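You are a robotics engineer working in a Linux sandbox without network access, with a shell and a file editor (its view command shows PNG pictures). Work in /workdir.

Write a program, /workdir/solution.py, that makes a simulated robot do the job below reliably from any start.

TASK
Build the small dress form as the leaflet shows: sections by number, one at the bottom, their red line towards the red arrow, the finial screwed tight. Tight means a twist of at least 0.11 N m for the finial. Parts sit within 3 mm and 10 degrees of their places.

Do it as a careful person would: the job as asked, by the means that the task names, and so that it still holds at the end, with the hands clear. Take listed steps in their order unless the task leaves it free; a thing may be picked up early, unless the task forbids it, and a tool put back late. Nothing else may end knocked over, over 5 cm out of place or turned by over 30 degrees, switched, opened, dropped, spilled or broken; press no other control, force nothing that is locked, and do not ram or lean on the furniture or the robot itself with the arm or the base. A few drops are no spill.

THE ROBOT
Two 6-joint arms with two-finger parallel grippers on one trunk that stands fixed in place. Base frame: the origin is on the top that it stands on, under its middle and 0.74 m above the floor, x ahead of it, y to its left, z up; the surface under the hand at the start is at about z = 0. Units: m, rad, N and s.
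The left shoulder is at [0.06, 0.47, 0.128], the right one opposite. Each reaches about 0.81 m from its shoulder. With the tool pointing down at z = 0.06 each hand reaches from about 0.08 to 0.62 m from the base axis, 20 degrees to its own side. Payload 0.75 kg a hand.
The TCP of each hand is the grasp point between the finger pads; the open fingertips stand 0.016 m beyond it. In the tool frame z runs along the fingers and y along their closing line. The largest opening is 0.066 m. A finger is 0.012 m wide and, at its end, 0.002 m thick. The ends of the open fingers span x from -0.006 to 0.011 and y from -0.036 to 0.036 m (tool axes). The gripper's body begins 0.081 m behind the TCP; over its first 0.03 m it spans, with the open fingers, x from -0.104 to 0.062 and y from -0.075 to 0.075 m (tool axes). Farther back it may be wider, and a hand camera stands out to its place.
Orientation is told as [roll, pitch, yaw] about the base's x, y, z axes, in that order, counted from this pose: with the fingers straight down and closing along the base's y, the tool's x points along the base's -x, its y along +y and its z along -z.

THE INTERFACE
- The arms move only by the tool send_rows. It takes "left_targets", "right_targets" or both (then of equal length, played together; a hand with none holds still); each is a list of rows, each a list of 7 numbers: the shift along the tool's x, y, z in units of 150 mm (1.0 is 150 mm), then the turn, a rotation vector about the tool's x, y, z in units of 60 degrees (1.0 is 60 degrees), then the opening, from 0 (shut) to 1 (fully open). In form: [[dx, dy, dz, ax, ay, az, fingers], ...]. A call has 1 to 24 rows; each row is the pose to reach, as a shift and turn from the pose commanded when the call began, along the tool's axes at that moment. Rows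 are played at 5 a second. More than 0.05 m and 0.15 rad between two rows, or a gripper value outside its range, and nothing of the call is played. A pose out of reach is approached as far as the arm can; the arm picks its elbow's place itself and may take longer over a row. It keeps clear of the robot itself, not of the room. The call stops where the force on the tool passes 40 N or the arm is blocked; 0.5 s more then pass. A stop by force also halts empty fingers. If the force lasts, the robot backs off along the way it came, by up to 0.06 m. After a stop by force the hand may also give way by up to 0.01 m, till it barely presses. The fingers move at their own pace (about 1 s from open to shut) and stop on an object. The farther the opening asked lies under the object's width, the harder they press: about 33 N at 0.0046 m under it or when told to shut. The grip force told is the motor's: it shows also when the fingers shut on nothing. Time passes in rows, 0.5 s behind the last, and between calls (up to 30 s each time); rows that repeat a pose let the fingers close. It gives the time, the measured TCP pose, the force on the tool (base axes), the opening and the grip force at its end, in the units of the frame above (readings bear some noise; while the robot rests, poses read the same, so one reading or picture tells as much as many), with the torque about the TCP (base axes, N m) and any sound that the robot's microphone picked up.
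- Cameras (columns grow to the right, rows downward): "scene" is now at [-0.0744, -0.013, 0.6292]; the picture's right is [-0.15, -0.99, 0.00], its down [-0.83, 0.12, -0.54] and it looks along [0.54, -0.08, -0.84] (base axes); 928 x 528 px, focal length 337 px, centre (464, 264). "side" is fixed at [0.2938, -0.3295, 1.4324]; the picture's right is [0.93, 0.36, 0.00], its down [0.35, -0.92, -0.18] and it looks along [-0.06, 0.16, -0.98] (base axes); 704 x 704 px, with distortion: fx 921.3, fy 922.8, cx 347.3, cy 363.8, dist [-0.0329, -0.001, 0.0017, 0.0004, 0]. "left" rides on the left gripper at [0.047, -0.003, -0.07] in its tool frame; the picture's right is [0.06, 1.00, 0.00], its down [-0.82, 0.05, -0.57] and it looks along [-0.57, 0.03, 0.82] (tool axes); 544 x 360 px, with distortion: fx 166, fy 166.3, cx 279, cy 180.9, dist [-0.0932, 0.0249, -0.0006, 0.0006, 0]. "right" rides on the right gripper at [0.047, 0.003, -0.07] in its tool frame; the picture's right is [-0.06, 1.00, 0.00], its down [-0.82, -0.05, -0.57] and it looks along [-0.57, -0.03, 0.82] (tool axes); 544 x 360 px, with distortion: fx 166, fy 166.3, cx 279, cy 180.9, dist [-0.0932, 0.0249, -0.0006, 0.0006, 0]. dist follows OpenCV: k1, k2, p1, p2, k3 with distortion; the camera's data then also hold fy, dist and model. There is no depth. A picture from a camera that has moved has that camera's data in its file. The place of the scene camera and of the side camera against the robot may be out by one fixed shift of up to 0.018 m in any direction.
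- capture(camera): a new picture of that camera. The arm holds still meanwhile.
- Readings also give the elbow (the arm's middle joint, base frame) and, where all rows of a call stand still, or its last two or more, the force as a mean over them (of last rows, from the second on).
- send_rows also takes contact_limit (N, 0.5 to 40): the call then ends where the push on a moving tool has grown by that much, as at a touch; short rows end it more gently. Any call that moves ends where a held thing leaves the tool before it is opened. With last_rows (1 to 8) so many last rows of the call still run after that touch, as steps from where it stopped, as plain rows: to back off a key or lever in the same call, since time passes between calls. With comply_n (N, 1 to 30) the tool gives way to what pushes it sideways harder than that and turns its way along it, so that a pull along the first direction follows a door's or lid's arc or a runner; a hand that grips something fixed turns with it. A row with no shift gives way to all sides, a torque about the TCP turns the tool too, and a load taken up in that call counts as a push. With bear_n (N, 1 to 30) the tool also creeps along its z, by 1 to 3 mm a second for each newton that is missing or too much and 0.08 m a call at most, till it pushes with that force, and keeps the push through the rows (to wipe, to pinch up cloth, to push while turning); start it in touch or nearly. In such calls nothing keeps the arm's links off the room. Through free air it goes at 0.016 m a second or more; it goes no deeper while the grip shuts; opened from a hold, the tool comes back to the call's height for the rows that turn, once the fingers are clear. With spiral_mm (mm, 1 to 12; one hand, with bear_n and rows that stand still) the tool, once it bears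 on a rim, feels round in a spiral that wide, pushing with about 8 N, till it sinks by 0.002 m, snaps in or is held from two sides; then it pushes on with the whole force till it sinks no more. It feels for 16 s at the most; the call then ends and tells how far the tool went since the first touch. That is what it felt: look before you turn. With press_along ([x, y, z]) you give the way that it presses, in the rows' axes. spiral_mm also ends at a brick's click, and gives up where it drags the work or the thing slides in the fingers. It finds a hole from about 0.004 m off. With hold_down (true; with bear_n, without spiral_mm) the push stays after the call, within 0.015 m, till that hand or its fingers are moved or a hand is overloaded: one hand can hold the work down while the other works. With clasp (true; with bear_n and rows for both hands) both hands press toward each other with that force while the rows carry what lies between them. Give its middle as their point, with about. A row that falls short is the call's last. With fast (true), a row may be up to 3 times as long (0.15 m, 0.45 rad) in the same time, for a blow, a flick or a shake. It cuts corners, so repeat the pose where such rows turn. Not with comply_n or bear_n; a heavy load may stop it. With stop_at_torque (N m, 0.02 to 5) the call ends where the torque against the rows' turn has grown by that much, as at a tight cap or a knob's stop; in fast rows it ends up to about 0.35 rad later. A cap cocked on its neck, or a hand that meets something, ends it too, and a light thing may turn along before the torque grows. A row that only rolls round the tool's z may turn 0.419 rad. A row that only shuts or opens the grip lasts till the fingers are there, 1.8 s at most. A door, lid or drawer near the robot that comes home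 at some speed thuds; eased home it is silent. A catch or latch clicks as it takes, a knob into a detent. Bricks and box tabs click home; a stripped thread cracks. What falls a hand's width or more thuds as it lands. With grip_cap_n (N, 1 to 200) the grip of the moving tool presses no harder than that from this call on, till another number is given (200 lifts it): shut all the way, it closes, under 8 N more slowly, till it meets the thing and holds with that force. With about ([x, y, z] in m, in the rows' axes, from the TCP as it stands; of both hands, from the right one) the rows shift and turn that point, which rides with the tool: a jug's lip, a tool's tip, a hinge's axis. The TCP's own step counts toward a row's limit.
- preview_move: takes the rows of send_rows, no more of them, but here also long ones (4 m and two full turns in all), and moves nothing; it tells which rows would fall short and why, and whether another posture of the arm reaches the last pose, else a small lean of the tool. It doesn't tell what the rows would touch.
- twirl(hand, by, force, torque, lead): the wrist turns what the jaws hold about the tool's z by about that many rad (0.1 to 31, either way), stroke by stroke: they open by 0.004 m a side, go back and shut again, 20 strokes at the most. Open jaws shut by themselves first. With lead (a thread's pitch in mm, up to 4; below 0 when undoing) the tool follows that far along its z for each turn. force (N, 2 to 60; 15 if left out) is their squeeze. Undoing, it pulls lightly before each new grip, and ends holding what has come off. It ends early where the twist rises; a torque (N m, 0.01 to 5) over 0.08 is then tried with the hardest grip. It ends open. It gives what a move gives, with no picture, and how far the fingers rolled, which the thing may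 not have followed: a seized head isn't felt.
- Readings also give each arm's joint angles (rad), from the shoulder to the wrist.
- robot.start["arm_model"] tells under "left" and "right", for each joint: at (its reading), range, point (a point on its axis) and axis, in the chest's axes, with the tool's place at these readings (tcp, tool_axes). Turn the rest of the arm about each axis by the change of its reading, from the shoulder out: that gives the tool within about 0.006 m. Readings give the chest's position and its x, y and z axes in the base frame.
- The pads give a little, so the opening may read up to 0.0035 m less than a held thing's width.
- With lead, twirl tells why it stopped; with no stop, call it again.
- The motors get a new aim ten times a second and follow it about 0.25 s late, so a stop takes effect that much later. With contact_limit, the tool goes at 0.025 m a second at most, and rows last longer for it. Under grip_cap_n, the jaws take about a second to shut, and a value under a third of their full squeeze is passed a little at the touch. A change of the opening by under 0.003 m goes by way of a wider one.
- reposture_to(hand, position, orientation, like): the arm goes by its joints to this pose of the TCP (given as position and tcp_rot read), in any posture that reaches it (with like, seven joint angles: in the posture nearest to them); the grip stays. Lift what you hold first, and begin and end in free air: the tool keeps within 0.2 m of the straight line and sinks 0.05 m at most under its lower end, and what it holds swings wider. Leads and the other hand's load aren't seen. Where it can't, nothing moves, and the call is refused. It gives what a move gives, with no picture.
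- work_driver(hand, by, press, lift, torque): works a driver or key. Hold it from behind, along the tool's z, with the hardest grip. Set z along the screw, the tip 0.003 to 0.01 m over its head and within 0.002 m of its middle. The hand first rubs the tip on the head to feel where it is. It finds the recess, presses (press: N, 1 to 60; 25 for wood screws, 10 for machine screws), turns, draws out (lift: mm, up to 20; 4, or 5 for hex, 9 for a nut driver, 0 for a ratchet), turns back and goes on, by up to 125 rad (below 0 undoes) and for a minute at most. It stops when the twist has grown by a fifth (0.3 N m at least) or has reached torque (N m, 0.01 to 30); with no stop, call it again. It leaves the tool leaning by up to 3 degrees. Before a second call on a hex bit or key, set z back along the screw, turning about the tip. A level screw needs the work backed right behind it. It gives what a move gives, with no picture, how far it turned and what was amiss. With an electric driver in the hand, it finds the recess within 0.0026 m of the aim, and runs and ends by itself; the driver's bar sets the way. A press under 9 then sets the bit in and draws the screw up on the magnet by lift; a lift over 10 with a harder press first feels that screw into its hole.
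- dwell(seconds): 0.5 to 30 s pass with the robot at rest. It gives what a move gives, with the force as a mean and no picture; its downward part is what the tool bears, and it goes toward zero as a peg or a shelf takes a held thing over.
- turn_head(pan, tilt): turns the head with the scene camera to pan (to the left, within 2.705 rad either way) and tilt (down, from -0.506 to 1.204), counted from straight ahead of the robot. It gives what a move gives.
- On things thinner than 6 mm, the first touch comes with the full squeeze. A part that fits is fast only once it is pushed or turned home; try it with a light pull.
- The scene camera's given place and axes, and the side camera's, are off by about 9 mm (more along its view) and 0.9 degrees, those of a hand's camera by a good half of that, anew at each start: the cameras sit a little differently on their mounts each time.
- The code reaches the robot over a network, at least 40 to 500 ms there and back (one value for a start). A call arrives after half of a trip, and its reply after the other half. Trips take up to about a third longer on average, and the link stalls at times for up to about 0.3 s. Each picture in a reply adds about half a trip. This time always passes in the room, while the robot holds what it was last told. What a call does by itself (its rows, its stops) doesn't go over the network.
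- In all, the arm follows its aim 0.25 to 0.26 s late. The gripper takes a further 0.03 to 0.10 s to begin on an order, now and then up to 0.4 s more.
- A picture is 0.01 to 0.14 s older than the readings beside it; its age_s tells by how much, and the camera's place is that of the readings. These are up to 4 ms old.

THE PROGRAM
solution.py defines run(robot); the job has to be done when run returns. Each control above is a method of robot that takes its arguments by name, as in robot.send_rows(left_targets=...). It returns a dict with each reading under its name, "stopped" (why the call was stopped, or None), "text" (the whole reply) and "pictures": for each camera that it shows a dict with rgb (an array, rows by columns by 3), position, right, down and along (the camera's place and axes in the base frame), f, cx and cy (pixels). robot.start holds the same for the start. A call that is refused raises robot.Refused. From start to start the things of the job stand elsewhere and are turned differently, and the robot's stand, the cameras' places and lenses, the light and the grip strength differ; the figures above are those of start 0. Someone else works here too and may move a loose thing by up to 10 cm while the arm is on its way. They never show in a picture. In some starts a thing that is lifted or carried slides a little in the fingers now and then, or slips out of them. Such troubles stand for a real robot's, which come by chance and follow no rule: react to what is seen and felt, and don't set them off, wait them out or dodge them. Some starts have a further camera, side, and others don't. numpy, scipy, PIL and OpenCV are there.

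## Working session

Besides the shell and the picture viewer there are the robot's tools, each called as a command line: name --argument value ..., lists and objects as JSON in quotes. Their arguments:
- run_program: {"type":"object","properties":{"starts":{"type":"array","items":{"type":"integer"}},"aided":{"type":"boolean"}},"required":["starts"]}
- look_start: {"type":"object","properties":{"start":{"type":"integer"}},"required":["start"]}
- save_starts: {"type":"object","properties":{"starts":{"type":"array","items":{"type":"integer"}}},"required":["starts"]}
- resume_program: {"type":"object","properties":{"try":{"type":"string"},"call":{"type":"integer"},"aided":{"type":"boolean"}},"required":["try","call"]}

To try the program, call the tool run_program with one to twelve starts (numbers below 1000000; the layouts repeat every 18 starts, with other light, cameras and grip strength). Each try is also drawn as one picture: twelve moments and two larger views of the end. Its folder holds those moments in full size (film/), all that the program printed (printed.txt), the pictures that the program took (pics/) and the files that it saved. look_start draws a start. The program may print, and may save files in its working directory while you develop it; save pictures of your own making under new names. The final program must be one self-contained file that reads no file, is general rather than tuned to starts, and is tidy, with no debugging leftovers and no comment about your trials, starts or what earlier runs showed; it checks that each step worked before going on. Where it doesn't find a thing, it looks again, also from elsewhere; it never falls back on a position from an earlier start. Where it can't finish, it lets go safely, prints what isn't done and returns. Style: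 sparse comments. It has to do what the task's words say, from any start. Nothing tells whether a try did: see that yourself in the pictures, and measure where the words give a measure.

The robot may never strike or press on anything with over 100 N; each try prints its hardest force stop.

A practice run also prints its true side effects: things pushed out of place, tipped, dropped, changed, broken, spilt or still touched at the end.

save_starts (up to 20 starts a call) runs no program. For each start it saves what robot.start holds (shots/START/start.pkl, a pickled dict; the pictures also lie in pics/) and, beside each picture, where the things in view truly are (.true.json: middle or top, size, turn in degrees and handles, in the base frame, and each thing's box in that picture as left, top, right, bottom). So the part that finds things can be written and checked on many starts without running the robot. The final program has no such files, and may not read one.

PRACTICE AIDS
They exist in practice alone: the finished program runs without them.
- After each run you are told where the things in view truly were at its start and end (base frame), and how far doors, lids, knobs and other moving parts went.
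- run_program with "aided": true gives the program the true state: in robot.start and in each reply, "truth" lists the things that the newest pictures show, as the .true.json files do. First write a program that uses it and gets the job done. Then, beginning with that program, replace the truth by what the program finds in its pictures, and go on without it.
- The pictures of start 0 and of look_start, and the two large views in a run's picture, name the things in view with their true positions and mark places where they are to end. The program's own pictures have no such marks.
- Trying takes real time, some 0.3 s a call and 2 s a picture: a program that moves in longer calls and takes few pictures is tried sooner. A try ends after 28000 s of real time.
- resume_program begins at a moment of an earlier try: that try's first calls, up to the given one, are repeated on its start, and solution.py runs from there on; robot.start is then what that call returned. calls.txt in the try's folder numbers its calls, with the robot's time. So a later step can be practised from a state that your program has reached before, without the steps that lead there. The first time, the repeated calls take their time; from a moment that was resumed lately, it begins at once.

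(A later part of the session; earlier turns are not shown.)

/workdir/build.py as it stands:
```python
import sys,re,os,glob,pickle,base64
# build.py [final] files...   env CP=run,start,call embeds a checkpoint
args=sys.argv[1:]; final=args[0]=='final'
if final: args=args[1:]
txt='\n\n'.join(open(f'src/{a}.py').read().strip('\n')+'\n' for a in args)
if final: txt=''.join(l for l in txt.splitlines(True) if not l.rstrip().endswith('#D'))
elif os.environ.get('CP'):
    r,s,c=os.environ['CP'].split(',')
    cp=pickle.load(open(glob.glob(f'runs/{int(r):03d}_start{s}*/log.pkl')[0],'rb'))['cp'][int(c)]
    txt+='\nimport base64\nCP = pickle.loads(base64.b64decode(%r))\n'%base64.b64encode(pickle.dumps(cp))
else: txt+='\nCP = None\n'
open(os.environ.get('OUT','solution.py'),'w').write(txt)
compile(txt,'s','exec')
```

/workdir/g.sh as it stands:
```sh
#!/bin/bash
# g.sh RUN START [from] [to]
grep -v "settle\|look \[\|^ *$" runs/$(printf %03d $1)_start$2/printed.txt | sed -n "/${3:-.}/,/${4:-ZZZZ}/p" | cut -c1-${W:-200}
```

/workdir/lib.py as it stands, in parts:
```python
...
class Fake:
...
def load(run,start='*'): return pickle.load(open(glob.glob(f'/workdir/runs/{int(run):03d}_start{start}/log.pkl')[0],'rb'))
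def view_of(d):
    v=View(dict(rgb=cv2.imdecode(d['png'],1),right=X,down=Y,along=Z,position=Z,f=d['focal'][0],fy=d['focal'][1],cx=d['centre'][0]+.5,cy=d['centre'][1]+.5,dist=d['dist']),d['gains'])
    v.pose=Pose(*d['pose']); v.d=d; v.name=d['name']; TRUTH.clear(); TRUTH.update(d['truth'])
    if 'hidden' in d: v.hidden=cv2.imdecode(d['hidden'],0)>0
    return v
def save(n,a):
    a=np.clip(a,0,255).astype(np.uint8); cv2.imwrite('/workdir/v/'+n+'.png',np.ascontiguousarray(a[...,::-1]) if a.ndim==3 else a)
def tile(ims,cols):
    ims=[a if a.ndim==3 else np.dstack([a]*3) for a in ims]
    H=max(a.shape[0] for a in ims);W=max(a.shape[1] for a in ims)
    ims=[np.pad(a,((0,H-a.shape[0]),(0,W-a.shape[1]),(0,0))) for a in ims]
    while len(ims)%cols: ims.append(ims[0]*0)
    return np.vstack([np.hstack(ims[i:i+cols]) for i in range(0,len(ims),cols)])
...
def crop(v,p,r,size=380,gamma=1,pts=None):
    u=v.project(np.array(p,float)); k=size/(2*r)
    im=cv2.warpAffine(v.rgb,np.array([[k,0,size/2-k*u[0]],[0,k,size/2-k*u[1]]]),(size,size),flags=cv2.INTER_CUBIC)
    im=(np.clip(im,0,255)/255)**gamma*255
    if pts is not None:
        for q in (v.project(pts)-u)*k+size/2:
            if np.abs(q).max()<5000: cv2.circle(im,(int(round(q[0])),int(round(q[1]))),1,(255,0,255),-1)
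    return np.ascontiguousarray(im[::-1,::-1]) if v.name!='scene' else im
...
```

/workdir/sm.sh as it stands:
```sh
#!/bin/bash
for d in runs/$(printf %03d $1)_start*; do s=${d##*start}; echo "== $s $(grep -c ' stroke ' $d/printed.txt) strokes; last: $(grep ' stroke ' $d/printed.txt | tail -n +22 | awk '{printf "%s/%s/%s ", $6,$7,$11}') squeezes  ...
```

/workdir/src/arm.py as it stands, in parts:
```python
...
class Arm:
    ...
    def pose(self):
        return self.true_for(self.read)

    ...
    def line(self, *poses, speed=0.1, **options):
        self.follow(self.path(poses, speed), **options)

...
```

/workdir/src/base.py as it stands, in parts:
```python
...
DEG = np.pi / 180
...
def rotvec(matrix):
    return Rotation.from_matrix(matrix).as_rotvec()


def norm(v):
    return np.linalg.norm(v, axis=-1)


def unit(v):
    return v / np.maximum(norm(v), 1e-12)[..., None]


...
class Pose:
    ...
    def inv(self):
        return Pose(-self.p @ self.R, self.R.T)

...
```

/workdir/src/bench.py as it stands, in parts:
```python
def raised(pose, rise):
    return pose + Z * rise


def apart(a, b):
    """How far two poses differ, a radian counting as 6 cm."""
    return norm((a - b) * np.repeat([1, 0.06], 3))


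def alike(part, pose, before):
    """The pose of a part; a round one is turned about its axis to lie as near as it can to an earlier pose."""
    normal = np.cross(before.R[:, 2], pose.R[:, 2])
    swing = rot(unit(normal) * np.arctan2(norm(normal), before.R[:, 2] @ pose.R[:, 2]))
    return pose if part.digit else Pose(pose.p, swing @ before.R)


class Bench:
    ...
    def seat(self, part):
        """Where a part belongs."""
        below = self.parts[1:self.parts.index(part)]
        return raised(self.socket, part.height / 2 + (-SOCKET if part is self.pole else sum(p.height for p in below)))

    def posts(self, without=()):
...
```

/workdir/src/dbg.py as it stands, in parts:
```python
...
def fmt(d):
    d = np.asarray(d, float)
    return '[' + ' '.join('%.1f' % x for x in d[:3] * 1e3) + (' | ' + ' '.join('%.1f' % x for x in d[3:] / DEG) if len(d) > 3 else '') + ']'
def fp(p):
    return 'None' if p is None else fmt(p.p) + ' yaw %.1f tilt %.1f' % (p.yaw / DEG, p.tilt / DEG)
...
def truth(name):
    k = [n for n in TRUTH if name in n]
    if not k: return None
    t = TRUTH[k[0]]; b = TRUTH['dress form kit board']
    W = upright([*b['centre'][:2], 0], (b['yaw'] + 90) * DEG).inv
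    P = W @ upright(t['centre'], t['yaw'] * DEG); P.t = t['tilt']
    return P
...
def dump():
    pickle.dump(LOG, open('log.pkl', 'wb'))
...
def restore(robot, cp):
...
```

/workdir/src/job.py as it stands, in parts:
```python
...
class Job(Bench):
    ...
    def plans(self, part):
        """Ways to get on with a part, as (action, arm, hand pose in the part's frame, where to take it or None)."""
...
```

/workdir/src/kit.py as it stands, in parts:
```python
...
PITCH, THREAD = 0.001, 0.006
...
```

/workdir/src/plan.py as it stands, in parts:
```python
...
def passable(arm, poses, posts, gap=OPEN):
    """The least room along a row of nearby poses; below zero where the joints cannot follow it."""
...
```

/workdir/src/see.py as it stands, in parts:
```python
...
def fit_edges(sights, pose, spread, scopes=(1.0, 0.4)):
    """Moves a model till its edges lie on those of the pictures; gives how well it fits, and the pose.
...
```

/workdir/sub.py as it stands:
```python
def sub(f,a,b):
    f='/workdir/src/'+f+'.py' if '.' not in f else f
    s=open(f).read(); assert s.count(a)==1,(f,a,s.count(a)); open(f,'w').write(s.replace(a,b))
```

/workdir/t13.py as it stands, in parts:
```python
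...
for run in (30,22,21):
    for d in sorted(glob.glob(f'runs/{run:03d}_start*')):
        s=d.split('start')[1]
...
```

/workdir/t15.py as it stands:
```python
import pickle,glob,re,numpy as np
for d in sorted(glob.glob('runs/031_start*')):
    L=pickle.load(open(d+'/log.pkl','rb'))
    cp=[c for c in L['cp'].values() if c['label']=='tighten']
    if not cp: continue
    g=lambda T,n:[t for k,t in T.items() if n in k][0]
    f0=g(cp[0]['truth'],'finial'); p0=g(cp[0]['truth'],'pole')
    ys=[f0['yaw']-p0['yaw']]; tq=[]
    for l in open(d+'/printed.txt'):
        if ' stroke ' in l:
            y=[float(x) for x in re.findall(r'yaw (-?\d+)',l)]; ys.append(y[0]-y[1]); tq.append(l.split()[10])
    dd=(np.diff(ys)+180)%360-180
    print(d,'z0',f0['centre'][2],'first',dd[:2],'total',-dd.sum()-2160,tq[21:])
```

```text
                                                                                                                                                                                                                                                                                                                                                                                                                                                                                                                                                                                                                                                                                                                                                                                                                                                                                                                                                                                                                                                                                                                                                                                                                                                                                                                                                                                                                                                                                                                                                                                                                                  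                                                                                                                                                                                                                                                                                                                                                                                                                                                                                                                                                                                                                                                                                                                                                                                                                                                                                                                                                                .

start 127: the program ran to its end; ended at 1082 s after 490 calls; force stops 0; side effects: none; picture: runs/034_start127/film.png
truly, at the start (base frame, m): wooden spacer middle [0.449, -0.227, 0.015], turned 92.0 degrees; thigh section middle [0.297, -0.267, 0.02], turned 78.0 degrees; hip section middle [0.242, 0.19, 0.02], turned -36.0 degrees; belly section middle [0.301, -0.154, 0.02], turned -121.0 degrees; waist section middle [0.322, 0.301, 0.02], turned 179.0 degrees; rib section middle [0.138, -0.234, 0.019], turned -145.0 degrees; bust section middle [0.136, 0.314, 0.019], turned 145.0 degrees; shoulder section middle [0.163, -0.117, 0.02], turned 139.0 degrees; neck piece middle [0.264, 0.357, 0.018], turned -175.0 degrees; square pole middle [0.352, 0.21, 0.133], turned -90.0 degrees; finial middle [0.373, -0.379, 0.025],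 turned -52.0 degrees; dress form kit board middle [0.282, 0.05, 0.022], turned -90.0 degrees; form foot middle [0.232, 0.05, 0.026], turned -90.0 degrees; dress form leaflet middle [0.565, 0.159, 0.133], turned -92.0 degrees
truly, at the end (base frame, m): wooden spacer middle [0.232, 0.05, 0.063], turned 139.0 degrees; thigh section middle [0.234, 0.05, 0.094], turned -92.0 degrees; hip section middle [0.234, 0.05, 0.116], turned -92.0 degrees; belly section middle [0.232, 0.05, 0.138], turned -92.0 degrees; waist section middle [0.23, 0.05, 0.16], turned -92.0 degrees; rib section middle [0.227, 0.05, 0.181], turned -92.0 degrees; bust section middle [0.227, 0.05, 0.203], turned -94.0 degrees; shoulder section middle [0.231, 0.05, 0.225], turned -92.0 degrees; neck piece middle [0.232, 0.049, 0.245], turned -177.0 degrees; square pole middle [0.232, 0.05, 0.143], turned -93.0 degrees; finial middle [0.232, 0.05, 0.272], turned 109.0 degrees; dress form leaflet middle [0.565, 0.159, 0.133], turned -92.0 degrees
                                                                                                                                                                                                                                                                                                                                                                                                                                                                                                                                                                                                                                                                                                                                                                                                                                                                                                                                                                                                                                                                                                                                                                                                                                                                                                                                                                                                                        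                                                                                                                                                                                                                                                                                                                                                                                                                                                                                                                                                                                                                                                                                                                                                                                                                                                                                                                                                                                                                                                                                                                                                                          .

start 128: the program ran to its end; ended at 1075 s after 450 calls; force stops 0; side effects: none; picture: runs/034_start128/film.png
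truly, at the start (base frame, m): wooden spacer middle [0.455, -0.17, 0.029], turned -73.0 degrees; thigh section middle [0.325, -0.284, 0.02], turned 101.0 degrees; hip section middle [0.292, 0.159, 0.02], turned -56.0 degrees; belly section middle [0.344, -0.133, 0.02], turned -60.0 degrees; waist section middle [0.323, 0.303, 0.02], turned -1.0 degrees; rib section middle [0.225, -0.3, 0.02], turned 14.0 degrees; bust section middle [0.166, 0.272, 0.016], turned -179.0 degrees; shoulder section middle [0.201, -0.134, 0.02], turned 168.0 degrees; neck piece middle [0.258, 0.273, 0.018], turned -90.0 degrees; square pole middle [0.402, 0.16, 0.133], turned -90.0 degrees; finial middle [0.503, -0.324, 0.013], turned 88.0 degrees; form foot middle [0.282, 0.0, 0.026], turned -90.0 degrees; dress form kit board middle [0.332, 0.0, 0.022], turned -90.0 degrees; dress form leaflet middle [0.6, 0.028, 0.133], turned -86.0 degrees
truly, at the end (base frame, m): wooden spacer middle [0.282, 0.0, 0.063], turned 89.0 degrees; thigh section middle [0.284, 0.0, 0.094], turned -94.0 degrees; hip section middle [0.284, 0.0, 0.116], turned -94.0 degrees; belly section middle [0.282, 0.0, 0.138], turned -94.0 degrees; waist section middle [0.28, 0.0, 0.16], turned -94.0 degrees; rib section middle [0.277, 0.0, 0.181], turned -93.0 degrees; bust section middle [0.277, 0.0, 0.203], turned -95.0 degrees; shoulder section middle [0.281, 0.0, 0.225], turned -93.0 degrees; neck piece middle [0.282, 0.0, 0.245], turned -80.0 degrees; square pole middle [0.282, 0.0, 0.143], turned -93.0 degrees; finial middle [0.282, 0.0, 0.272], turned 118.0 degrees
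                                                                                                                                                                                                                                                                                                                                                                                                                                                                                                                                                                                                                                                                                                                                                                                                                                                                                                                                                                                                                                                                                                                                                                                                                                                                                                                                                                                                                                                                                                                                                                                                                                                                                                                                                                                                                                                                                                                                                                                                                                                                                                                                                                                                                                                                                                                                                                                                                                                                                                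                                                                                                  .

start 129: the program ran to its end; ended at 1149 s after 473 calls; force stops 0; side effects: none; picture: runs/034_start129/film.png
truly, at the start (base frame, m): wooden spacer middle [0.345, -0.291, 0.029], turned -141.0 degrees; thigh section middle [0.381, -0.203, 0.02], turned 120.0 degrees; hip section middle [0.307, 0.157, 0.02], turned -131.0 degrees; belly section middle [0.437, -0.092, 0.02], turned 69.0 degrees; waist section middle [0.483, 0.303, 0.018], turned -175.0 degrees; rib section middle [0.238, -0.262, 0.02], turned -164.0 degrees; bust section middle [0.242, 0.327, 0.02], turned 26.0 degrees; shoulder section middle [0.255, -0.163, 0.02], turned -38.0 degrees; neck piece middle [0.167, 0.031, 0.009], turned 3.0 degrees; square pole middle [0.402, 0.16, 0.133], turned -90.0 degrees; finial middle [0.412, -0.455, 0.014], turned 0.0 degrees; form foot middle [0.282, 0.0, 0.026], turned -90.0 degrees; dress form kit board middle [0.332, 0.0, 0.022], turned -90.0 degrees; dress form leaflet middle [0.606, -0.071, 0.133], turned -91.0 degrees
truly, at the end (base frame, m): wooden spacer middle [0.282, 0.0, 0.063], turned 4.0 degrees; thigh section middle [0.284, 0.0, 0.094], turned -93.0 degrees; hip section middle [0.284, 0.0, 0.116], turned -93.0 degrees; belly section middle [0.282, 0.0, 0.138], turned -93.0 degrees; waist section middle [0.28, 0.0, 0.16], turned -94.0 degrees; rib section middle [0.277, 0.0, 0.181], turned -92.0 degrees; bust section middle [0.277, 0.0, 0.203], turned -94.0 degrees; shoulder section middle [0.281, 0.0, 0.225], turned -93.0 degrees; neck piece middle [0.281, 0.0, 0.245], turned -75.0 degrees; square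 pole middle [0.282, 0.0, 0.143], turned -92.0 degrees; finial middle [0.282, 0.0, 0.272], turned 121.0 degrees
                                                                                                                                                                                                                                                                                                                                                                                                                                                                                                                                                                                                                                                                                                                                                                                                                                                                                                                                                                                                                                                                                                                                                                                                                                                                                                                                                                                                                                                                                                                                                                                                                                                                                                                                                                                                                                                                                                                                                                                                                                                                                                                                                                                                                                                                                                                                                                                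                                                                                                                                                                                                                  .

start 130: the program ran to its end; ended at 995 s after 457 calls; force stops 0; side effects: none; picture: runs/034_start130/film.png
truly, at the start (base frame, m): wooden spacer middle [0.25, -0.413, 0.029], turned -22.0 degrees; thigh section middle [0.391, -0.229, 0.02], turned -99.0 degrees; hip section middle [0.242, 0.184, 0.02], turned 10.0 degrees; belly section middle [0.403, -0.038, 0.02], turned -68.0 degrees; waist section middle [0.387, 0.248, 0.02], turned -96.0 degrees; rib section middle [0.254, -0.277, 0.02], turned 22.0 degrees; bust section middle [0.348, 0.39, 0.02], turned 21.0 degrees; shoulder section middle [0.22, -0.164, 0.02], turned 154.0 degrees; neck piece middle [0.43, 0.387, 0.018], turned -21.0 degrees; square pole middle [0.402, 0.16, 0.133], turned -90.0 degrees; finial middle [0.493, -0.322, 0.014], turned 90.0 degrees; form foot middle [0.282, 0.0, 0.026], turned -90.0 degrees; dress form kit board middle [0.332, 0.0, 0.022], turned -90.0 degrees; dress form leaflet middle [0.607, -0.019, 0.133], turned -94.0 degrees
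truly, at the end (base frame, m): wooden spacer middle [0.282, 0.0, 0.063], turned -41.0 degrees; thigh section middle [0.284, 0.0, 0.094], turned -94.0 degrees; hip section middle [0.284, 0.0, 0.116], turned -95.0 degrees; belly section middle [0.282, 0.0, 0.138], turned -94.0 degrees; waist section middle [0.28, 0.0, 0.16], turned -94.0 degrees; rib section middle [0.277, 0.0, 0.181], turned -92.0 degrees; bust section middle [0.277, 0.0, 0.203], turned -95.0 degrees; shoulder section middle [0.281, 0.0, 0.225], turned -93.0 degrees; neck piece middle [0.282, 0.0, 0.245], turned -34.0 degrees; square pole middle [0.282, 0.0, 0.143], turned -93.0 degrees; finial middle [0.282, 0.0, 0.272], turned 109.0 degrees
                                                                                                                                                                                                                                                                                                                                                                                                                                                                                                                                                                                                                                                                                                                                                                                                                                                                                                                                                                                                                                                                                                                                                                                                                                                                                                                                                                                                                                                                                                                                                                                                                                                                                                                                              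                                                                                                                                                                                                                                                                                                                                                                                                                                                                                                                                                                                                                                                                                                                                                                                                                                                    .
```

```bash
cd /workdir; N=3 ./sm.sh 34; for d in runs/034_start*; do grep " stroke " $d/printed.txt | tail -1 | awk '{printf "%s ", $(NF-1)}'; done; echo; W=150 ./g.sh 34 126 "CHECKPOINT section 2" | head -24
```

```text
== 113 24 strokes; last: 0/-50/-0.05 1/-50/0.21 2/-28/-0.39  squeezes 2
== 117 24 strokes; last: 0/-50/-0.05 1/-49/0.22 2/-27/-0.41  squeezes 2
== 118 25 strokes; last: 0/-50/0.07 0/-50/0.08 1/-43/-0.40 2/-48/0.23  squeezes 2
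== 120 24 strokes; last: 0/-50/0.02 1/-50/0.19 2/-24/-0.24  squeezes 2
== 121 24 strokes; last: 0/-49/-0.02 1/-50/0.25 2/-18/-0.19  squeezes 2
      1 Trying again: the section 1 has slipped in the fingers.
== 122 25 strokes; last: 0/-50/0.05 0/-50/0.01 1/-49/0.22 2/-49/0.23  squeezes 2
== 124 24 strokes; last: 0/-50/0.02 1/-49/0.18 2/-27/-0.13  squeezes 2
== 126 0 strokes; last:  squeezes 0
      1 Trying again: the grip on the section 2 failed.
      5 Trying again: the section 2 is not to be found.
      1 Stopped because it went wrong too often. Not done: fitting the section 2, fitting the section 3, fitting the section 4, fitting the section 
== 127 24 strokes; last: 0/-50/0.02 1/-49/0.22 2/-49/0.13  squeezes 2
== 128 24 strokes; last: 0/-50/0.04 1/-49/0.21 2/-22/-0.35  squeezes 2
== 129 24 strokes; last: 0/-50/0.01 1/-50/0.19 2/-27/-0.23  squeezes 2
== 130 24 strokes; last: 0/-50/-0.05 1/-50/0.25 2/-27/-0.20  squeezes 2
-90 -90 -90 -90 -90 -90 -90 -90 -90 -90 -90 
 120   277s v33 CHECKPOINT section 2
 121   277s v33 plan section 2 [-144.6 166.3 17.9] yaw -109.0 tilt 17.7 left lean 0 pick [-90.0 150.0 20.0] yaw -69.9 tilt 0.0
 123   282s v34 inspect section 2 0.56 0.52 <0.3 0.2 1.1 y0 t18/16> own <0.0 0.1 0.4 y0 t18/16>
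 126   289s v34 gripped 25.8 [4.1 9.8 1.5] <6.4 2.4 -12.9 y-18 t17/107>
Trying again: the grip on the section 2 failed.
 126   289s v34 TROUBLE (true [-159.0 166.0 30.0] yaw -91 tilt 107)
 133   304s v36 PLACED section 1 0.54 [-0.7 -0.6 -0.9 | 0.0 0.0 1.3] true <-1.8 -0.9 -0.0 y1 t0/0> pole (true [-53.0 -1.0 143.0] yaw -90 tilt 2)
 133   304s v36 strays 6 [-130.0 144.8] ['section 2']
 133   304s v36 CHECKPOINT section 2
 137   313s v38 PLACED section 2 0.20 [-0.8 1.2 -15.8 | 0.0 0.0 6.0] true <-106.8 168.1 -88.0 y-2 t0/94> pole (true [-53.0 -1.0 143.0] yaw -90 tilt 2)
 137   313s v38 strays 6 [-130.0 144.8] ['section 2']
 138   313s v39 strays 6 [-130.0 144.8] ['section 2']
 140   317s v40 survey finial 0.31 <-219.3 1122.9 0.0 t0/0>
 140   317s v40 strays 5 [-130.0 144.8] ['section 2']
 142   320s v41 strays 6 [-130.0 144.8] ['section 2']
 144   325s v42 strays 6 [-130.0 144.8] ['section 2']
 146   328s v43 strays 6 [-130.0 144.8] ['section 2']
 148   331s v44 strays 6 [-130.0 144.8] ['section 2']
 150   335s v45 strays 6 [-130.0 144.8] ['section 2']
 152   338s v46 strays 6 [-130.0 144.8] ['section 2']
 154   340s v47 survey section 4 0.31 <0.4 0.9 0.0 y-3 t0/0>
 154   340s v47 strays 6 [-130.0 144.8] ['section 2']
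 157   347s v48 strays 6 [-130.0 144.8] ['section 2']
 159   350s v49 strays 6 [-130.0 144.8] ['section 2']
```

```bash
cd /workdir && sed -i 's/031_start/034_start/' t15.py; python3 t15.py | awk '{for(i=1;i<=NF;i++) if($i=="total") printf "%s ", $(i+1)}'; echo; sed -n '/CHECKPOINT section 2/,/TROUBLE/p' runs/034_start126/printed.txt | head -12 | cut -c1-170; cat > t12.py <<'E'
from lib import *
L=load(34,126); V=L['views']
for m in L['moves']:
    if 122<=m['call']<=128: print(m['call'],fmt(Pose(*m['read'])-Pose(*m['aim'])),fmt(m['read'][0]),m['force'],m['torque'],m['gap'])
ims=[]
for k in (32,33,35,42,43,44,45,46):
    v=view_of(V[k]); T=truth('hip'); print(k,v.name,fp(T),T.t)
    ims.append(crop(v,T.p,0.065*v.focal[0]/norm(v.pose.p-T.p),300))
save('a',tile(ims,4))
E
python3 t12.py
```

```text
1.0 -1.0 0.0 -1.0 0.0 1.0 -1.0 0.0 0.0 -1.0 0.0 
 120   277s v33 CHECKPOINT section 2
 121   277s v33 plan section 2 [-144.6 166.3 17.9] yaw -109.0 tilt 17.7 left lean 0 pick [-90.0 150.0 20.0] yaw -69.9 tilt 0.0
 123   282s v33 left look [-0.7 -0.7 0.3 | 0.1 -0.1 0.1] rest [-0.3 -0.2 0.2 | 0.1 -0.1 0.1]
 123   282s v34 inspect section 2 0.56 0.52 <0.3 0.2 1.1 y0 t18/16> own <0.0 0.1 0.4 y0 t18/16>
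 126   289s v34 gripped 25.8 [4.1 9.8 1.5] <6.4 2.4 -12.9 y-18 t17/107>
Trying again: the grip on the section 2 failed.
 126   289s v34 TROUBLE (true [-159.0 166.0 30.0] yaw -91 tilt 107)
 133   304s v36 CHECKPOINT section 2
 135   309s v36 left look [1.7 4.4 -2.3 | -0.8 0.3 -0.1] rest [0.1 0.9 -0.3 | -0.1 0.1 0.1]
 137   313s v38 PLACED section 2 0.20 [-0.8 1.2 -15.8 | 0.0 0.0 6.0] true <-106.8 168.1 -88.0 y-2 t0/94> pole (true [-53.0 -1.0 143.0] yaw -90 tilt 2)
 137   313s v38 strays 6 [-130.0 144.8] ['section 2']
 138   313s v39 strays 6 [-130.0 144.8] ['section 2']
122 [-0.2 1.2 0.5 | 0.3 -0.4 0.2] [-163.0 146.4 74.8] [ 0.7 -1.1  3.7] [0.24 0.06 0.12] 0.0655
124 [0.6 -2.7 3.8 | -0.5 0.1 0.0] [-161.8 143.3 57.6] [ 0.  -2.3  2.5] [0.28 0.01 0.13] 0.0655
125 [0.2 -2.7 5.8 | -1.0 0.0 0.3] [-164.1 143.1 31.7] [ 0.  -0.5  4.7] [ 0.23 -0.01  0.15] 0.0655
126 [-8.9 -2.5 1.0 | -0.3 0.7 -0.2] [-173.9 142.9 28.4] [-6.3  0.9  2.7] [0.04 0.21 0.23] 0.0258
127 [0.5 -0.3 1.6 | 0.0 -0.1 -0.0] [-164.5 145.1 29.0] [-0.5  0.1  1.1] [0.13 0.07 0.12] 0.0655
128 [0.3 2.6 -5.6 | 0.9 0.1 -0.3] [-164.0 145.7 77.8] [ 0.3 -1.3 -6.3] [-0.23 -0.05 -0.11] 0.0655
32 scene [-144.0 165.0 19.0] yaw -109.0 tilt 0.0 16
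33 left [-144.0 165.0 19.0] yaw -109.0 tilt 0.0 16
35 scene [-155.0 168.0 28.0] yaw -92.0 tilt 0.0 94
42 left [-155.0 168.0 28.0] yaw -92.0 tilt 0.0 94
43 left [-155.0 168.0 28.0] yaw -92.0 tilt 0.0 94
44 left [-155.0 168.0 28.0] yaw -92.0 tilt 0.0 94
45 left [-155.0 168.0 28.0] yaw -92.0 tilt 0.0 94
46 scene [-155.0 168.0 28.0] yaw -92.0 tilt 0.0 94
```

View /workdir/v/a.png

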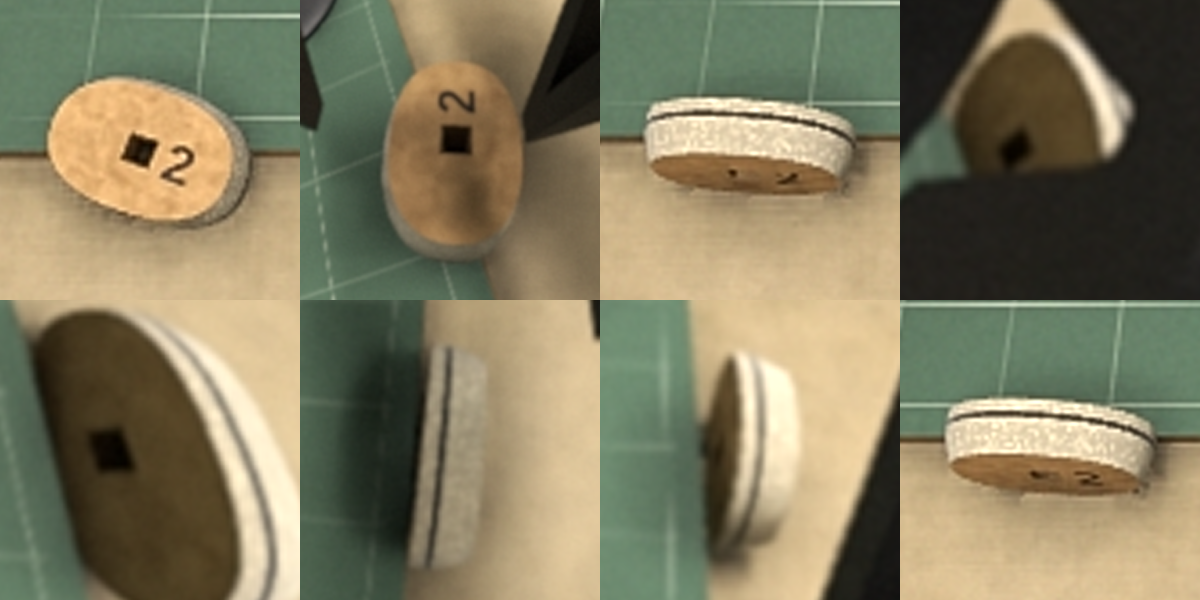

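```bash
cd /workdir && cat > solution.py <<'E'
import numpy as np
def run(robot):
    def show(r,l):
        t=[t for t in r['truth'] if 'hip' in t['name']]
        print(l,t and (t[0]['centre'],t[0]['yaw'],t[0]['tilt']),r.get('left_position'),r.get('left_finger_gap'),r.get('left_force'))
    show(robot.start,'start'); show(robot.capture(camera='left'),'pic'); robot.capture(camera='scene')
    for g in (62,58,54,50,44):
        show(robot.send_rows(left_targets=[[0,0,0,0,0,0,g/66]]*2),g); robot.capture(camera='left')
E
```

```text
(no output)
```

resume_program --try "034_start126" --call 125 --aided true

```text
start 126: the program ran to its end; ended at 297 s after 12 calls; force stops 0; side effects: df hip is still touched; picture: runs/035_start126/film.png
truly, at the start (base frame, m): wooden spacer middle [0.147, -0.269, 0.02], turned -94.0 degrees; thigh section middle [0.352, -0.309, 0.02], turned -165.0 degrees; hip section middle [0.188, 0.165, 0.019], turned -109.0 degrees; belly section middle [0.392, -0.155, 0.02], turned -165.0 degrees; waist section middle [0.438, 0.346, 0.02], turned 123.0 degrees; rib section middle [0.227, -0.353, 0.02], turned -130.0 degrees; bust section middle [0.333, 0.217, 0.02], turned 100.0 degrees; shoulder section middle [0.217, -0.165, 0.02], turned 132.0 degrees; neck piece middle [0.46, 0.145, 0.018], turned -14.0 degrees; square pole middle [0.402, 0.16, 0.133], turned -90.0 degrees; finial middle [0.221, -0.479, 0.016], turned 179.0 degrees; form foot middle [0.282, 0.0, 0.026], turned -90.0 degrees; dress form kit board middle [0.332, 0.0, 0.022], turned -90.0 degrees; dress form leaflet middle [0.616, 0.04, 0.133], turned -86.0 degrees
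truly, at the end (base frame, m): wooden spacer middle [0.281, 0.0, 0.063], turned -171.0 degrees; thigh section middle [0.282, -0.001, 0.094], turned -89.0 degrees; hip section middle [0.18, 0.168, 0.028], turned -90.0 degrees; belly section middle [0.392, -0.156, 0.02], turned -165.0 degrees; waist section middle [0.438, 0.346, 0.02], turned 123.0 degrees; rib section middle [0.227, -0.353, 0.02], turned -130.0 degrees; bust section middle [0.333, 0.217, 0.02], turned 100.0 degrees; shoulder section middle [0.217, -0.165, 0.02], turned 132.0 degrees; neck piece middle [0.46, 0.145, 0.018], turned -14.0 degrees; square pole middle [0.279, -0.001, 0.143], turned -90.0 degrees; finial middle [0.221, -0.479, 0.016], turned 179.0 degrees; form foot middle [0.282, 0.0, 0.026], turned -90.0 degrees; dress form kit board middle [0.332, 0.0, 0.022], turned -90.0 degrees; dress form leaflet middle [0.616, 0.04, 0.133], turned -86.0 degrees
start ([0.168, 0.17, 0.028], -108.0, 95) [0.178, 0.1567, 0.0319] 0.0655 [-0.1, -0.3, 3.7]
pic ([0.168, 0.17, 0.028], -108.0, 94) None None None
62 ([0.17, 0.169, 0.028], -109.0, 94) [0.1779, 0.1574, 0.0302] 0.0616 [0.4, 0.5, 1.2]
58 ([0.171, 0.169, 0.028], -106.0, 94) [0.1776, 0.1576, 0.0299] 0.0575 [-0.7, 0.6, 1.3]
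54 ([0.174, 0.169, 0.028], -101.0, 94) [0.1774, 0.1577, 0.0298] 0.0536 [0.6, 1.4, 1.5]
50 ([0.177, 0.168, 0.028], -93.0, 94) [0.1774, 0.1577, 0.0298] 0.0497 [-0.5, 0.9, 0.8]
44 ([0.18, 0.168, 0.028], -90.0, 92) [0.1767, 0.1573, 0.0296] 0.0439 [-0.3, 1.6, 2.0]
```

```bash
cd /workdir && python3 - <<'E'
from lib import *
L=load(34,126); M={m['call']:m for m in L['moves']}
s=Pose(*M[124]['aim']).inv@Pose(*M[125]['aim'])
row=np.r_[s.p/0.15,rotvec(s.R)/(60*DEG)]/8
open('solution.py','w').write('''
def run(robot):
    def show(r,l):
        t=[t for t in r['truth'] if 'hip' in t['name']]
        print(l,t and (t[0]['centre'],t[0]['yaw'],t[0]['tilt']),r.get('left_position'),r.get('left_finger_gap'),r.get('left_force'))
    show(robot.start,'start'); show(robot.capture(camera='left'),'pic'); robot.capture(camera='scene')
    for g in range(8):
        show(robot.send_rows(left_targets=[%r+[1.0]]),g); robot.capture(camera='left')
'''%row.tolist())
E
```

```text
(no output)
```

resume_program --try "034_start126" --call 124 --aided true

```text
start 126: the program ran to its end; ended at 296 s after 18 calls; force stops 0; side effects: none; picture: runs/036_start126/film.png
truly, at the start (base frame, m): wooden spacer middle [0.147, -0.269, 0.02], turned -94.0 degrees; thigh section middle [0.352, -0.309, 0.02], turned -165.0 degrees; hip section middle [0.188, 0.165, 0.019], turned -109.0 degrees; belly section middle [0.392, -0.155, 0.02], turned -165.0 degrees; waist section middle [0.438, 0.346, 0.02], turned 123.0 degrees; rib section middle [0.227, -0.353, 0.02], turned -130.0 degrees; bust section middle [0.333, 0.217, 0.02], turned 100.0 degrees; shoulder section middle [0.217, -0.165, 0.02], turned 132.0 degrees; neck piece middle [0.46, 0.145, 0.018],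 turned -14.0 degrees; square pole middle [0.402, 0.16, 0.133], turned -90.0 degrees; finial middle [0.221, -0.479, 0.016], turned 179.0 degrees; form foot middle [0.282, 0.0, 0.026], turned -90.0 degrees; dress form kit board middle [0.332, 0.0, 0.022], turned -90.0 degrees; dress form leaflet middle [0.616, 0.04, 0.133], turned -86.0 degrees
truly, at the end (base frame, m): wooden spacer middle [0.281, 0.0, 0.063], turned -171.0 degrees; thigh section middle [0.282, -0.001, 0.094], turned -89.0 degrees; hip section middle [0.169, 0.17, 0.028], turned -109.0 degrees; belly section middle [0.392, -0.156, 0.02], turned -165.0 degrees; waist section middle [0.438, 0.346, 0.02], turned 123.0 degrees; rib section middle [0.227, -0.353, 0.02], turned -130.0 degrees; bust section middle [0.333, 0.217, 0.02], turned 100.0 degrees; shoulder section middle [0.217, -0.165, 0.02], turned 132.0 degrees; neck piece middle [0.46, 0.145, 0.018], turned -14.0 degrees; square pole middle [0.279, -0.001, 0.143], turned -90.0 degrees; finial middle [0.221, -0.479, 0.016], turned 179.0 degrees; form foot middle [0.282, 0.0, 0.026], turned -90.0 degrees; dress form kit board middle [0.332, 0.0, 0.022], turned -90.0 degrees; dress form leaflet middle [0.616, 0.04, 0.133], turned -86.0 degrees
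start ([0.188, 0.165, 0.019], -109.0, 16) [0.1803, 0.1571, 0.0578] 0.0655 [0.4, -1.8, 2.6]
pic ([0.188, 0.165, 0.019], -109.0, 16) None None None
0 ([0.188, 0.165, 0.019], -109.0, 16) [0.1802, 0.1573, 0.0555] 0.0655 [0.7, -0.8, 4.1]
1 ([0.188, 0.165, 0.019], -109.0, 16) [0.1803, 0.1572, 0.053] 0.0655 [-0.2, -0.5, 4.1]
2 ([0.187, 0.165, 0.019], -109.0, 16) [0.1804, 0.1567, 0.0491] 0.0658 [0.1, 0.1, 6.3]
3 ([0.186, 0.166, 0.021], -110.0, 21) [0.1788, 0.1573, 0.0478] 0.0658 [-1.7, 1.8, 13.9]
4 ([0.182, 0.167, 0.029], -107.0, 52) [0.1783, 0.1567, 0.0415] 0.0658 [-1.0, -0.4, 5.4]
5 ([0.179, 0.167, 0.03], -108.0, 65) [0.1788, 0.1567, 0.038] 0.0655 [-0.4, -0.7, 4.4]
6 ([0.174, 0.168, 0.03], -109.0, 79) [0.1786, 0.1564, 0.0344] 0.0655 [-0.7, -0.4, 4.5]
7 ([0.169, 0.17, 0.028], -109.0, 94) [0.1787, 0.1561, 0.0309] 0.0655 [-0.7, -0.8, 4.0]
```

```bash
cd /workdir && python3 - <<'E'
from sub import sub
sub('job',"""

class Job(Bench):""","""

def descent(hand):
    \"\"\"The way down that is square to a hand's closing line.\"\"\"
    return unit(hand.R[:, 1] * hand.R[2, 1] - Z)


class Job(Bench):""")
sub('job',"""        return (all(apart(hand, other) > 0.02 for other in self.blocked) and
                passable(arm, [hand, raised(hand, 0.025), raised(hand, 0.05)], self.posts([part]), part.gap) > room)
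""","""        poses = [hand, raised(hand, 0.025), hand + descent(hand) * -0.05]
        return (all(apart(hand, other) > 0.02 for other in self.blocked)
                and passable(arm, poses, self.posts([part]), part.gap) > room)
""")
sub('job',"and part.pose.tilt < 0.5 else -Z","and part.pose.tilt < 0.5 else descent(target)")
E
cat > near.py <<'E'
import re,glob,sys,collections,numpy as np
S=collections.defaultdict(list)
num=lambda s:[float(x) for x in re.findall(r'-?\d+\.?\d*',s)]
for r in sys.argv[1:]:
  for f in sorted(glob.glob(f'runs/{int(r):03d}_start*/printed.txt')):
    tag=f.split('/')[1].replace('_start',':').lstrip('0'); part='-'
    if tag in ('30:114','34:126'): continue
    probes=collections.Counter(); plans=collections.Counter()
    for l in open(f):
        w=l.split(); t=' '.join(w[3:]); 
        if t.startswith('CHECKPOINT'): part=t[11:].replace('ection ','')
        if not w: continue
        k=f'{tag}@{w[0]}/{part}'
        e=re.findall(r'<(.*?)>',t)
        if t.startswith('plan'): plans[part]+=1
        if t.startswith('gripped') and e:
            n=num(e[0]); S['grip err'].append((-np.linalg.norm(n[:3]),k)); S['grip tilt'].append((-abs(n[-1]-n[-2]),k)); S['grip miss'].append((-np.linalg.norm(num(t)[1:4]),k))
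        if t.startswith('in hand'):
            S['hand q'].append((num(t)[0],k)); probes[part]+=1
            if e: n=num(e[0]); S['hand err'].append((-np.linalg.norm(n[:3]),k))
        if t.startswith('inspect'): S['inspect q'].append((float(re.findall(r'\d\.\d\d',t)[1]),k))
        if t.startswith('PLACED'):
            q=float(re.findall(r'\d\.\d\d',t)[0]); m=num(re.findall(r'\[(.*?)\]',t)[0]); S['placed q'].append((q,k))
            if 'finial' not in t: S['placed z'].append((-abs(m[2]),k))
            S['placed yaw'].append((-abs(m[5]),k))
        if t.startswith('set down'): S['down z'].append((-num(t)[2],k))
        if t.startswith('tip'): S['tip err'].append((-np.linalg.norm(num(t)[4:6]),k))
        if t.startswith('seated'): S['seated z'].append((-abs(num(t)[2]),k))
        if t.startswith('low'): S['low z'].append((-num(t)[2],k))
        if t.startswith('route shortfall'): S['shortfall'].append((-num(t)[0]*1e3,k))
    for p,n in probes.items(): S['probes'].append((-n,tag+'/'+p))
    for p,n in plans.items(): S['plans'].append((-n,tag+'/'+p))
for k,v in S.items():
    v.sort(); print(k,len(v),'med %.2f'%abs(v[len(v)//2][0]),' '.join('%.2f %s,'%(abs(a),b) for a,b in v[:5]))
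E
python3 near.py 30 31 34
```

```text
grip err 495 med 0.75 79.90 31:109@99/s1, 4.48 34:130@39/pole, 2.86 34:122@38/pole, 2.64 34:128@38/pole, 2.56 30:41@39/pole,
grip tilt 495 med 0.00 3.00 31:114@336/neck piece, 2.00 30:108@121/s2, 2.00 31:101@336/neck piece, 2.00 31:107@261/s6, 2.00 34:117@254/s6,
grip miss 495 med 1.24 3.76 34:127@76/spacer, 3.45 31:101@165/s3, 3.36 31:109@99/s1, 3.27 34:130@39/pole, 3.22 34:118@73/spacer,
hand q 383 med 0.45 0.27 31:116@193/s3, 0.29 30:152@174/s3, 0.30 31:100@312/neck piece, 0.30 34:118@183/s3, 0.30 34:121@192/s3,
hand err 383 med 1.30 5.16 30:41@181/s3, 3.72 31:110@150/s3, 3.59 30:105@138/s2, 3.55 31:103@43/pole, 3.45 34:130@89/s1,
placed q 417 med 0.51 0.32 30:104@302/s7, 0.35 30:156@299/s7, 0.36 34:128@280/s7, 0.37 30:104@328/neck piece, 0.39 30:123@281/s7,
placed z 344 med 0.50 1.80 30:41@83/spacer, 1.50 31:103@329/neck piece, 1.40 31:106@81/spacer, 1.40 31:111@321/neck piece, 1.40 34:120@83/spacer,
placed yaw 417 med 0.10 3.80 31:116@234/s4, 3.60 31:111@298/s7, 3.50 31:111@144/s2, 3.20 34:120@303/s7, 3.10 34:117@309/s7,
inspect q 480 med 0.61 0.02 34:118@330/finial, 0.03 31:116@59/spacer, 0.04 31:103@146/s3, 0.04 34:128@144/s3, 0.05 34:117@183/s4,
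tip err 307 med 1.10 5.10 34:127@118/s1, 4.46 31:106@278/neck piece, 2.52 31:111@168/s3, 2.51 34:127@124/s1, 2.50 31:101@64/spacer,
low z 544 med 1.80 10.20 31:116@223/s4, 9.00 34:113@280/s6, 8.00 30:152@180/s3, 7.10 30:105@146/s2, 7.10 34:113@111/s1,
seated z 306 med 0.40 3.10 31:101@201/s3, 2.60 31:115@194/s4, 2.40 31:110@157/s3, 2.40 34:124@173/s4, 2.20 30:105@149/s2,
down z 120 med 0.20 2.60 31:100@71/spacer, 2.00 30:41@168/s3, 1.50 30:135@254/s6, 1.40 30:139@161/s3, 1.40 34:128@229/s6,
probes 374 med 1.00 3.00 31:101/s3, 3.00 31:115/s5, 3.00 34:121/s1, 2.00 30:156/finial, 2.00 31:100/pole,
plans 374 med 1.00 3.00 30:112/finial, 3.00 30:156/finial, 3.00 31:101/s3, 3.00 31:101/s6, 3.00 31:102/finial,
```

```bash
cd /workdir && cat > t18.py <<'E'
from lib import *
import collections
R=collections.defaultdict(list)
for run in map(int,sys.argv[1:]):
  for d in sorted(glob.glob(f'runs/{run:03d}_start*')):
    s=d.split('start')[1]
    if (run,s) in ((30,'114'),(34,'126')): continue
    L=load(run,s); V=L['views']; j=restore(Fake(0),list(L['cp'].values())[-1])
    seen=set()
    for k in range(len(V)-1):
        w=V[k].get('what')
        if w and w[0]=='placed' and V[k+1].get('what')==w and V[k]['name']!='scene' and w not in seen:
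            seen.add(w); views=[view_of(V[k]),view_of(V[k+1])]
            i=[p.name for p in j.parts].index(w[1])
            for lab,n in (('pos',i),('neg',i+1)):
                if n==0 or n>10: continue
                part=j.parts[n]; play=THREAD/2*(n==10); seat=raised(j.seat(part),play)
                q,pose=fit_edges([(v,part.outline) for v in views],seat,[0.002,0.002,0.003,0,0,0.1]); m=alike(part,pose,seat)-seat
                R[n,lab].append((q,abs(m[2])<0.005+play and abs(m[5])<12*DEG,f'{run}:{s}'))
pickle.dump(dict(R),open(f'seat{sys.argv[1]}.pkl','wb'))
E
export OMP_NUM_THREADS=1; python3 t18.py 30 & python3 t18.py 31 34; wait; python3 - <<'E'
import pickle
A,B=[pickle.load(open(f'seat{n}.pkl','rb')) for n in (30,31)]
for n in range(1,11):
    p=sorted(A[n,'pos']+B[n,'pos']); g=sorted(A[n,'neg']+B[n,'neg'])[::-1]
    print(n,'pos',' '.join('%.2f'%x[0] for x in p[:4]),'med %.2f'%p[len(p)//2][0],'| neg',' '.join('%.2f%s'%(x[0],'*'*int(x[1])) for x in g[:4]),'| neg in place',' '.join('%.2f'%x[0] for x in g if x[1])[:20])
E
```

```text
1 pos 0.44 0.47 0.48 0.48 med 0.53 | neg 0.14* 0.14* 0.13* 0.13* | neg in place 0.14 0.14 0.13 0.13 
2 pos 0.51 0.51 0.51 0.51 med 0.57 | neg 0.14* 0.14* 0.14* 0.14* | neg in place 0.14 0.14 0.14 0.14 
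3 pos 0.41 0.41 0.42 0.43 med 0.47 | neg 0.24 0.23 0.23 0.22 | neg in place 0.15 0.15 0.15 0.15 
4 pos 0.44 0.44 0.44 0.45 med 0.50 | neg 0.20 0.19 0.18 0.18 | neg in place 0.16 0.16 0.15 0.15 
5 pos 0.41 0.41 0.41 0.43 med 0.46 | neg 0.16 0.16 0.15 0.15 | neg in place 0.15 0.14 0.13 0.13 
6 pos 0.48 0.48 0.49 0.51 med 0.55 | neg 0.16 0.15* 0.14* 0.14 | neg in place 0.15 0.14 0.14 0.14 
7 pos 0.42 0.43 0.43 0.44 med 0.48 | neg 0.14* 0.14* 0.14 0.14 | neg in place 0.14 0.14 0.14 0.14 
8 pos 0.32 0.35 0.36 0.39 med 0.42 | neg 0.17 0.17 0.17 0.16 | neg in place 0.16 0.15 0.15 0.14 
9 pos 0.37 0.39 0.41 0.41 med 0.45 | neg 0.25 0.25* 0.25 0.24* | neg in place 0.25 0.24 0.24 0.23 
10 pos 0.58 0.59 0.61 0.62 med 0.66 | neg 0.17* 0.15* 0.15* 0.15* | neg in place 0.17 0.15 0.15 0.15 
```

```bash
cd /workdir && python3 - <<'E'
from sub import sub
sub('bench',"there = quality > 0.3 and abs","there = quality > (0.24 if part.digit else 0.31) and abs")
E
export OMP_NUM_THREADS=1; (python3 dry.py 0 1 2 3 4 5 6 7 8 > /tmp/d1.txt 2>&1 & python3 dry.py 9 10 11 12 13 14 15 16 17 > /tmp/d2.txt 2>&1; wait); cat /tmp/d1.txt /tmp/d2.txt | cut -c1-110 | grep -ci "fail\|error\|no hand"; head -3 /tmp/d1.txt | cut -c1-250; wc -l /tmp/d?.txt; python3 build.py base dbg arm kit see plan bench job x0
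```

```text
0
0 pe:l54 sr:r56 s1:r0> s1:r56 s2:l0> s2:l56 s3:r56 s4:l0> s4:l42 s5:r0> s5:r42 s6:l0> s6:l42 s7:r42 ne:l42 fl:r54 right50 882s cpu 11
1 pe:l54 sr:r56> sr:r56 s1:r0> s1:r56 s2:l0> s2:l56 s3:r56 s4:l42 s5:r0> s5:r42 s6:l0> s6:l42 s7:r42 ne:l42 fl:r54 right50 617s cpu 12
2 pe:l54 sr:r56 s1:r56 s2:l0> s2:l56 s3:r56 s4:l42 s5:r42 s6:l0> s6:l42 s7:r42 ne:l42 fl:r56> fl:r54 right50 567s cpu 9
   9 /tmp/d1.txt
   9 /tmp/d2.txt
  18 total
```

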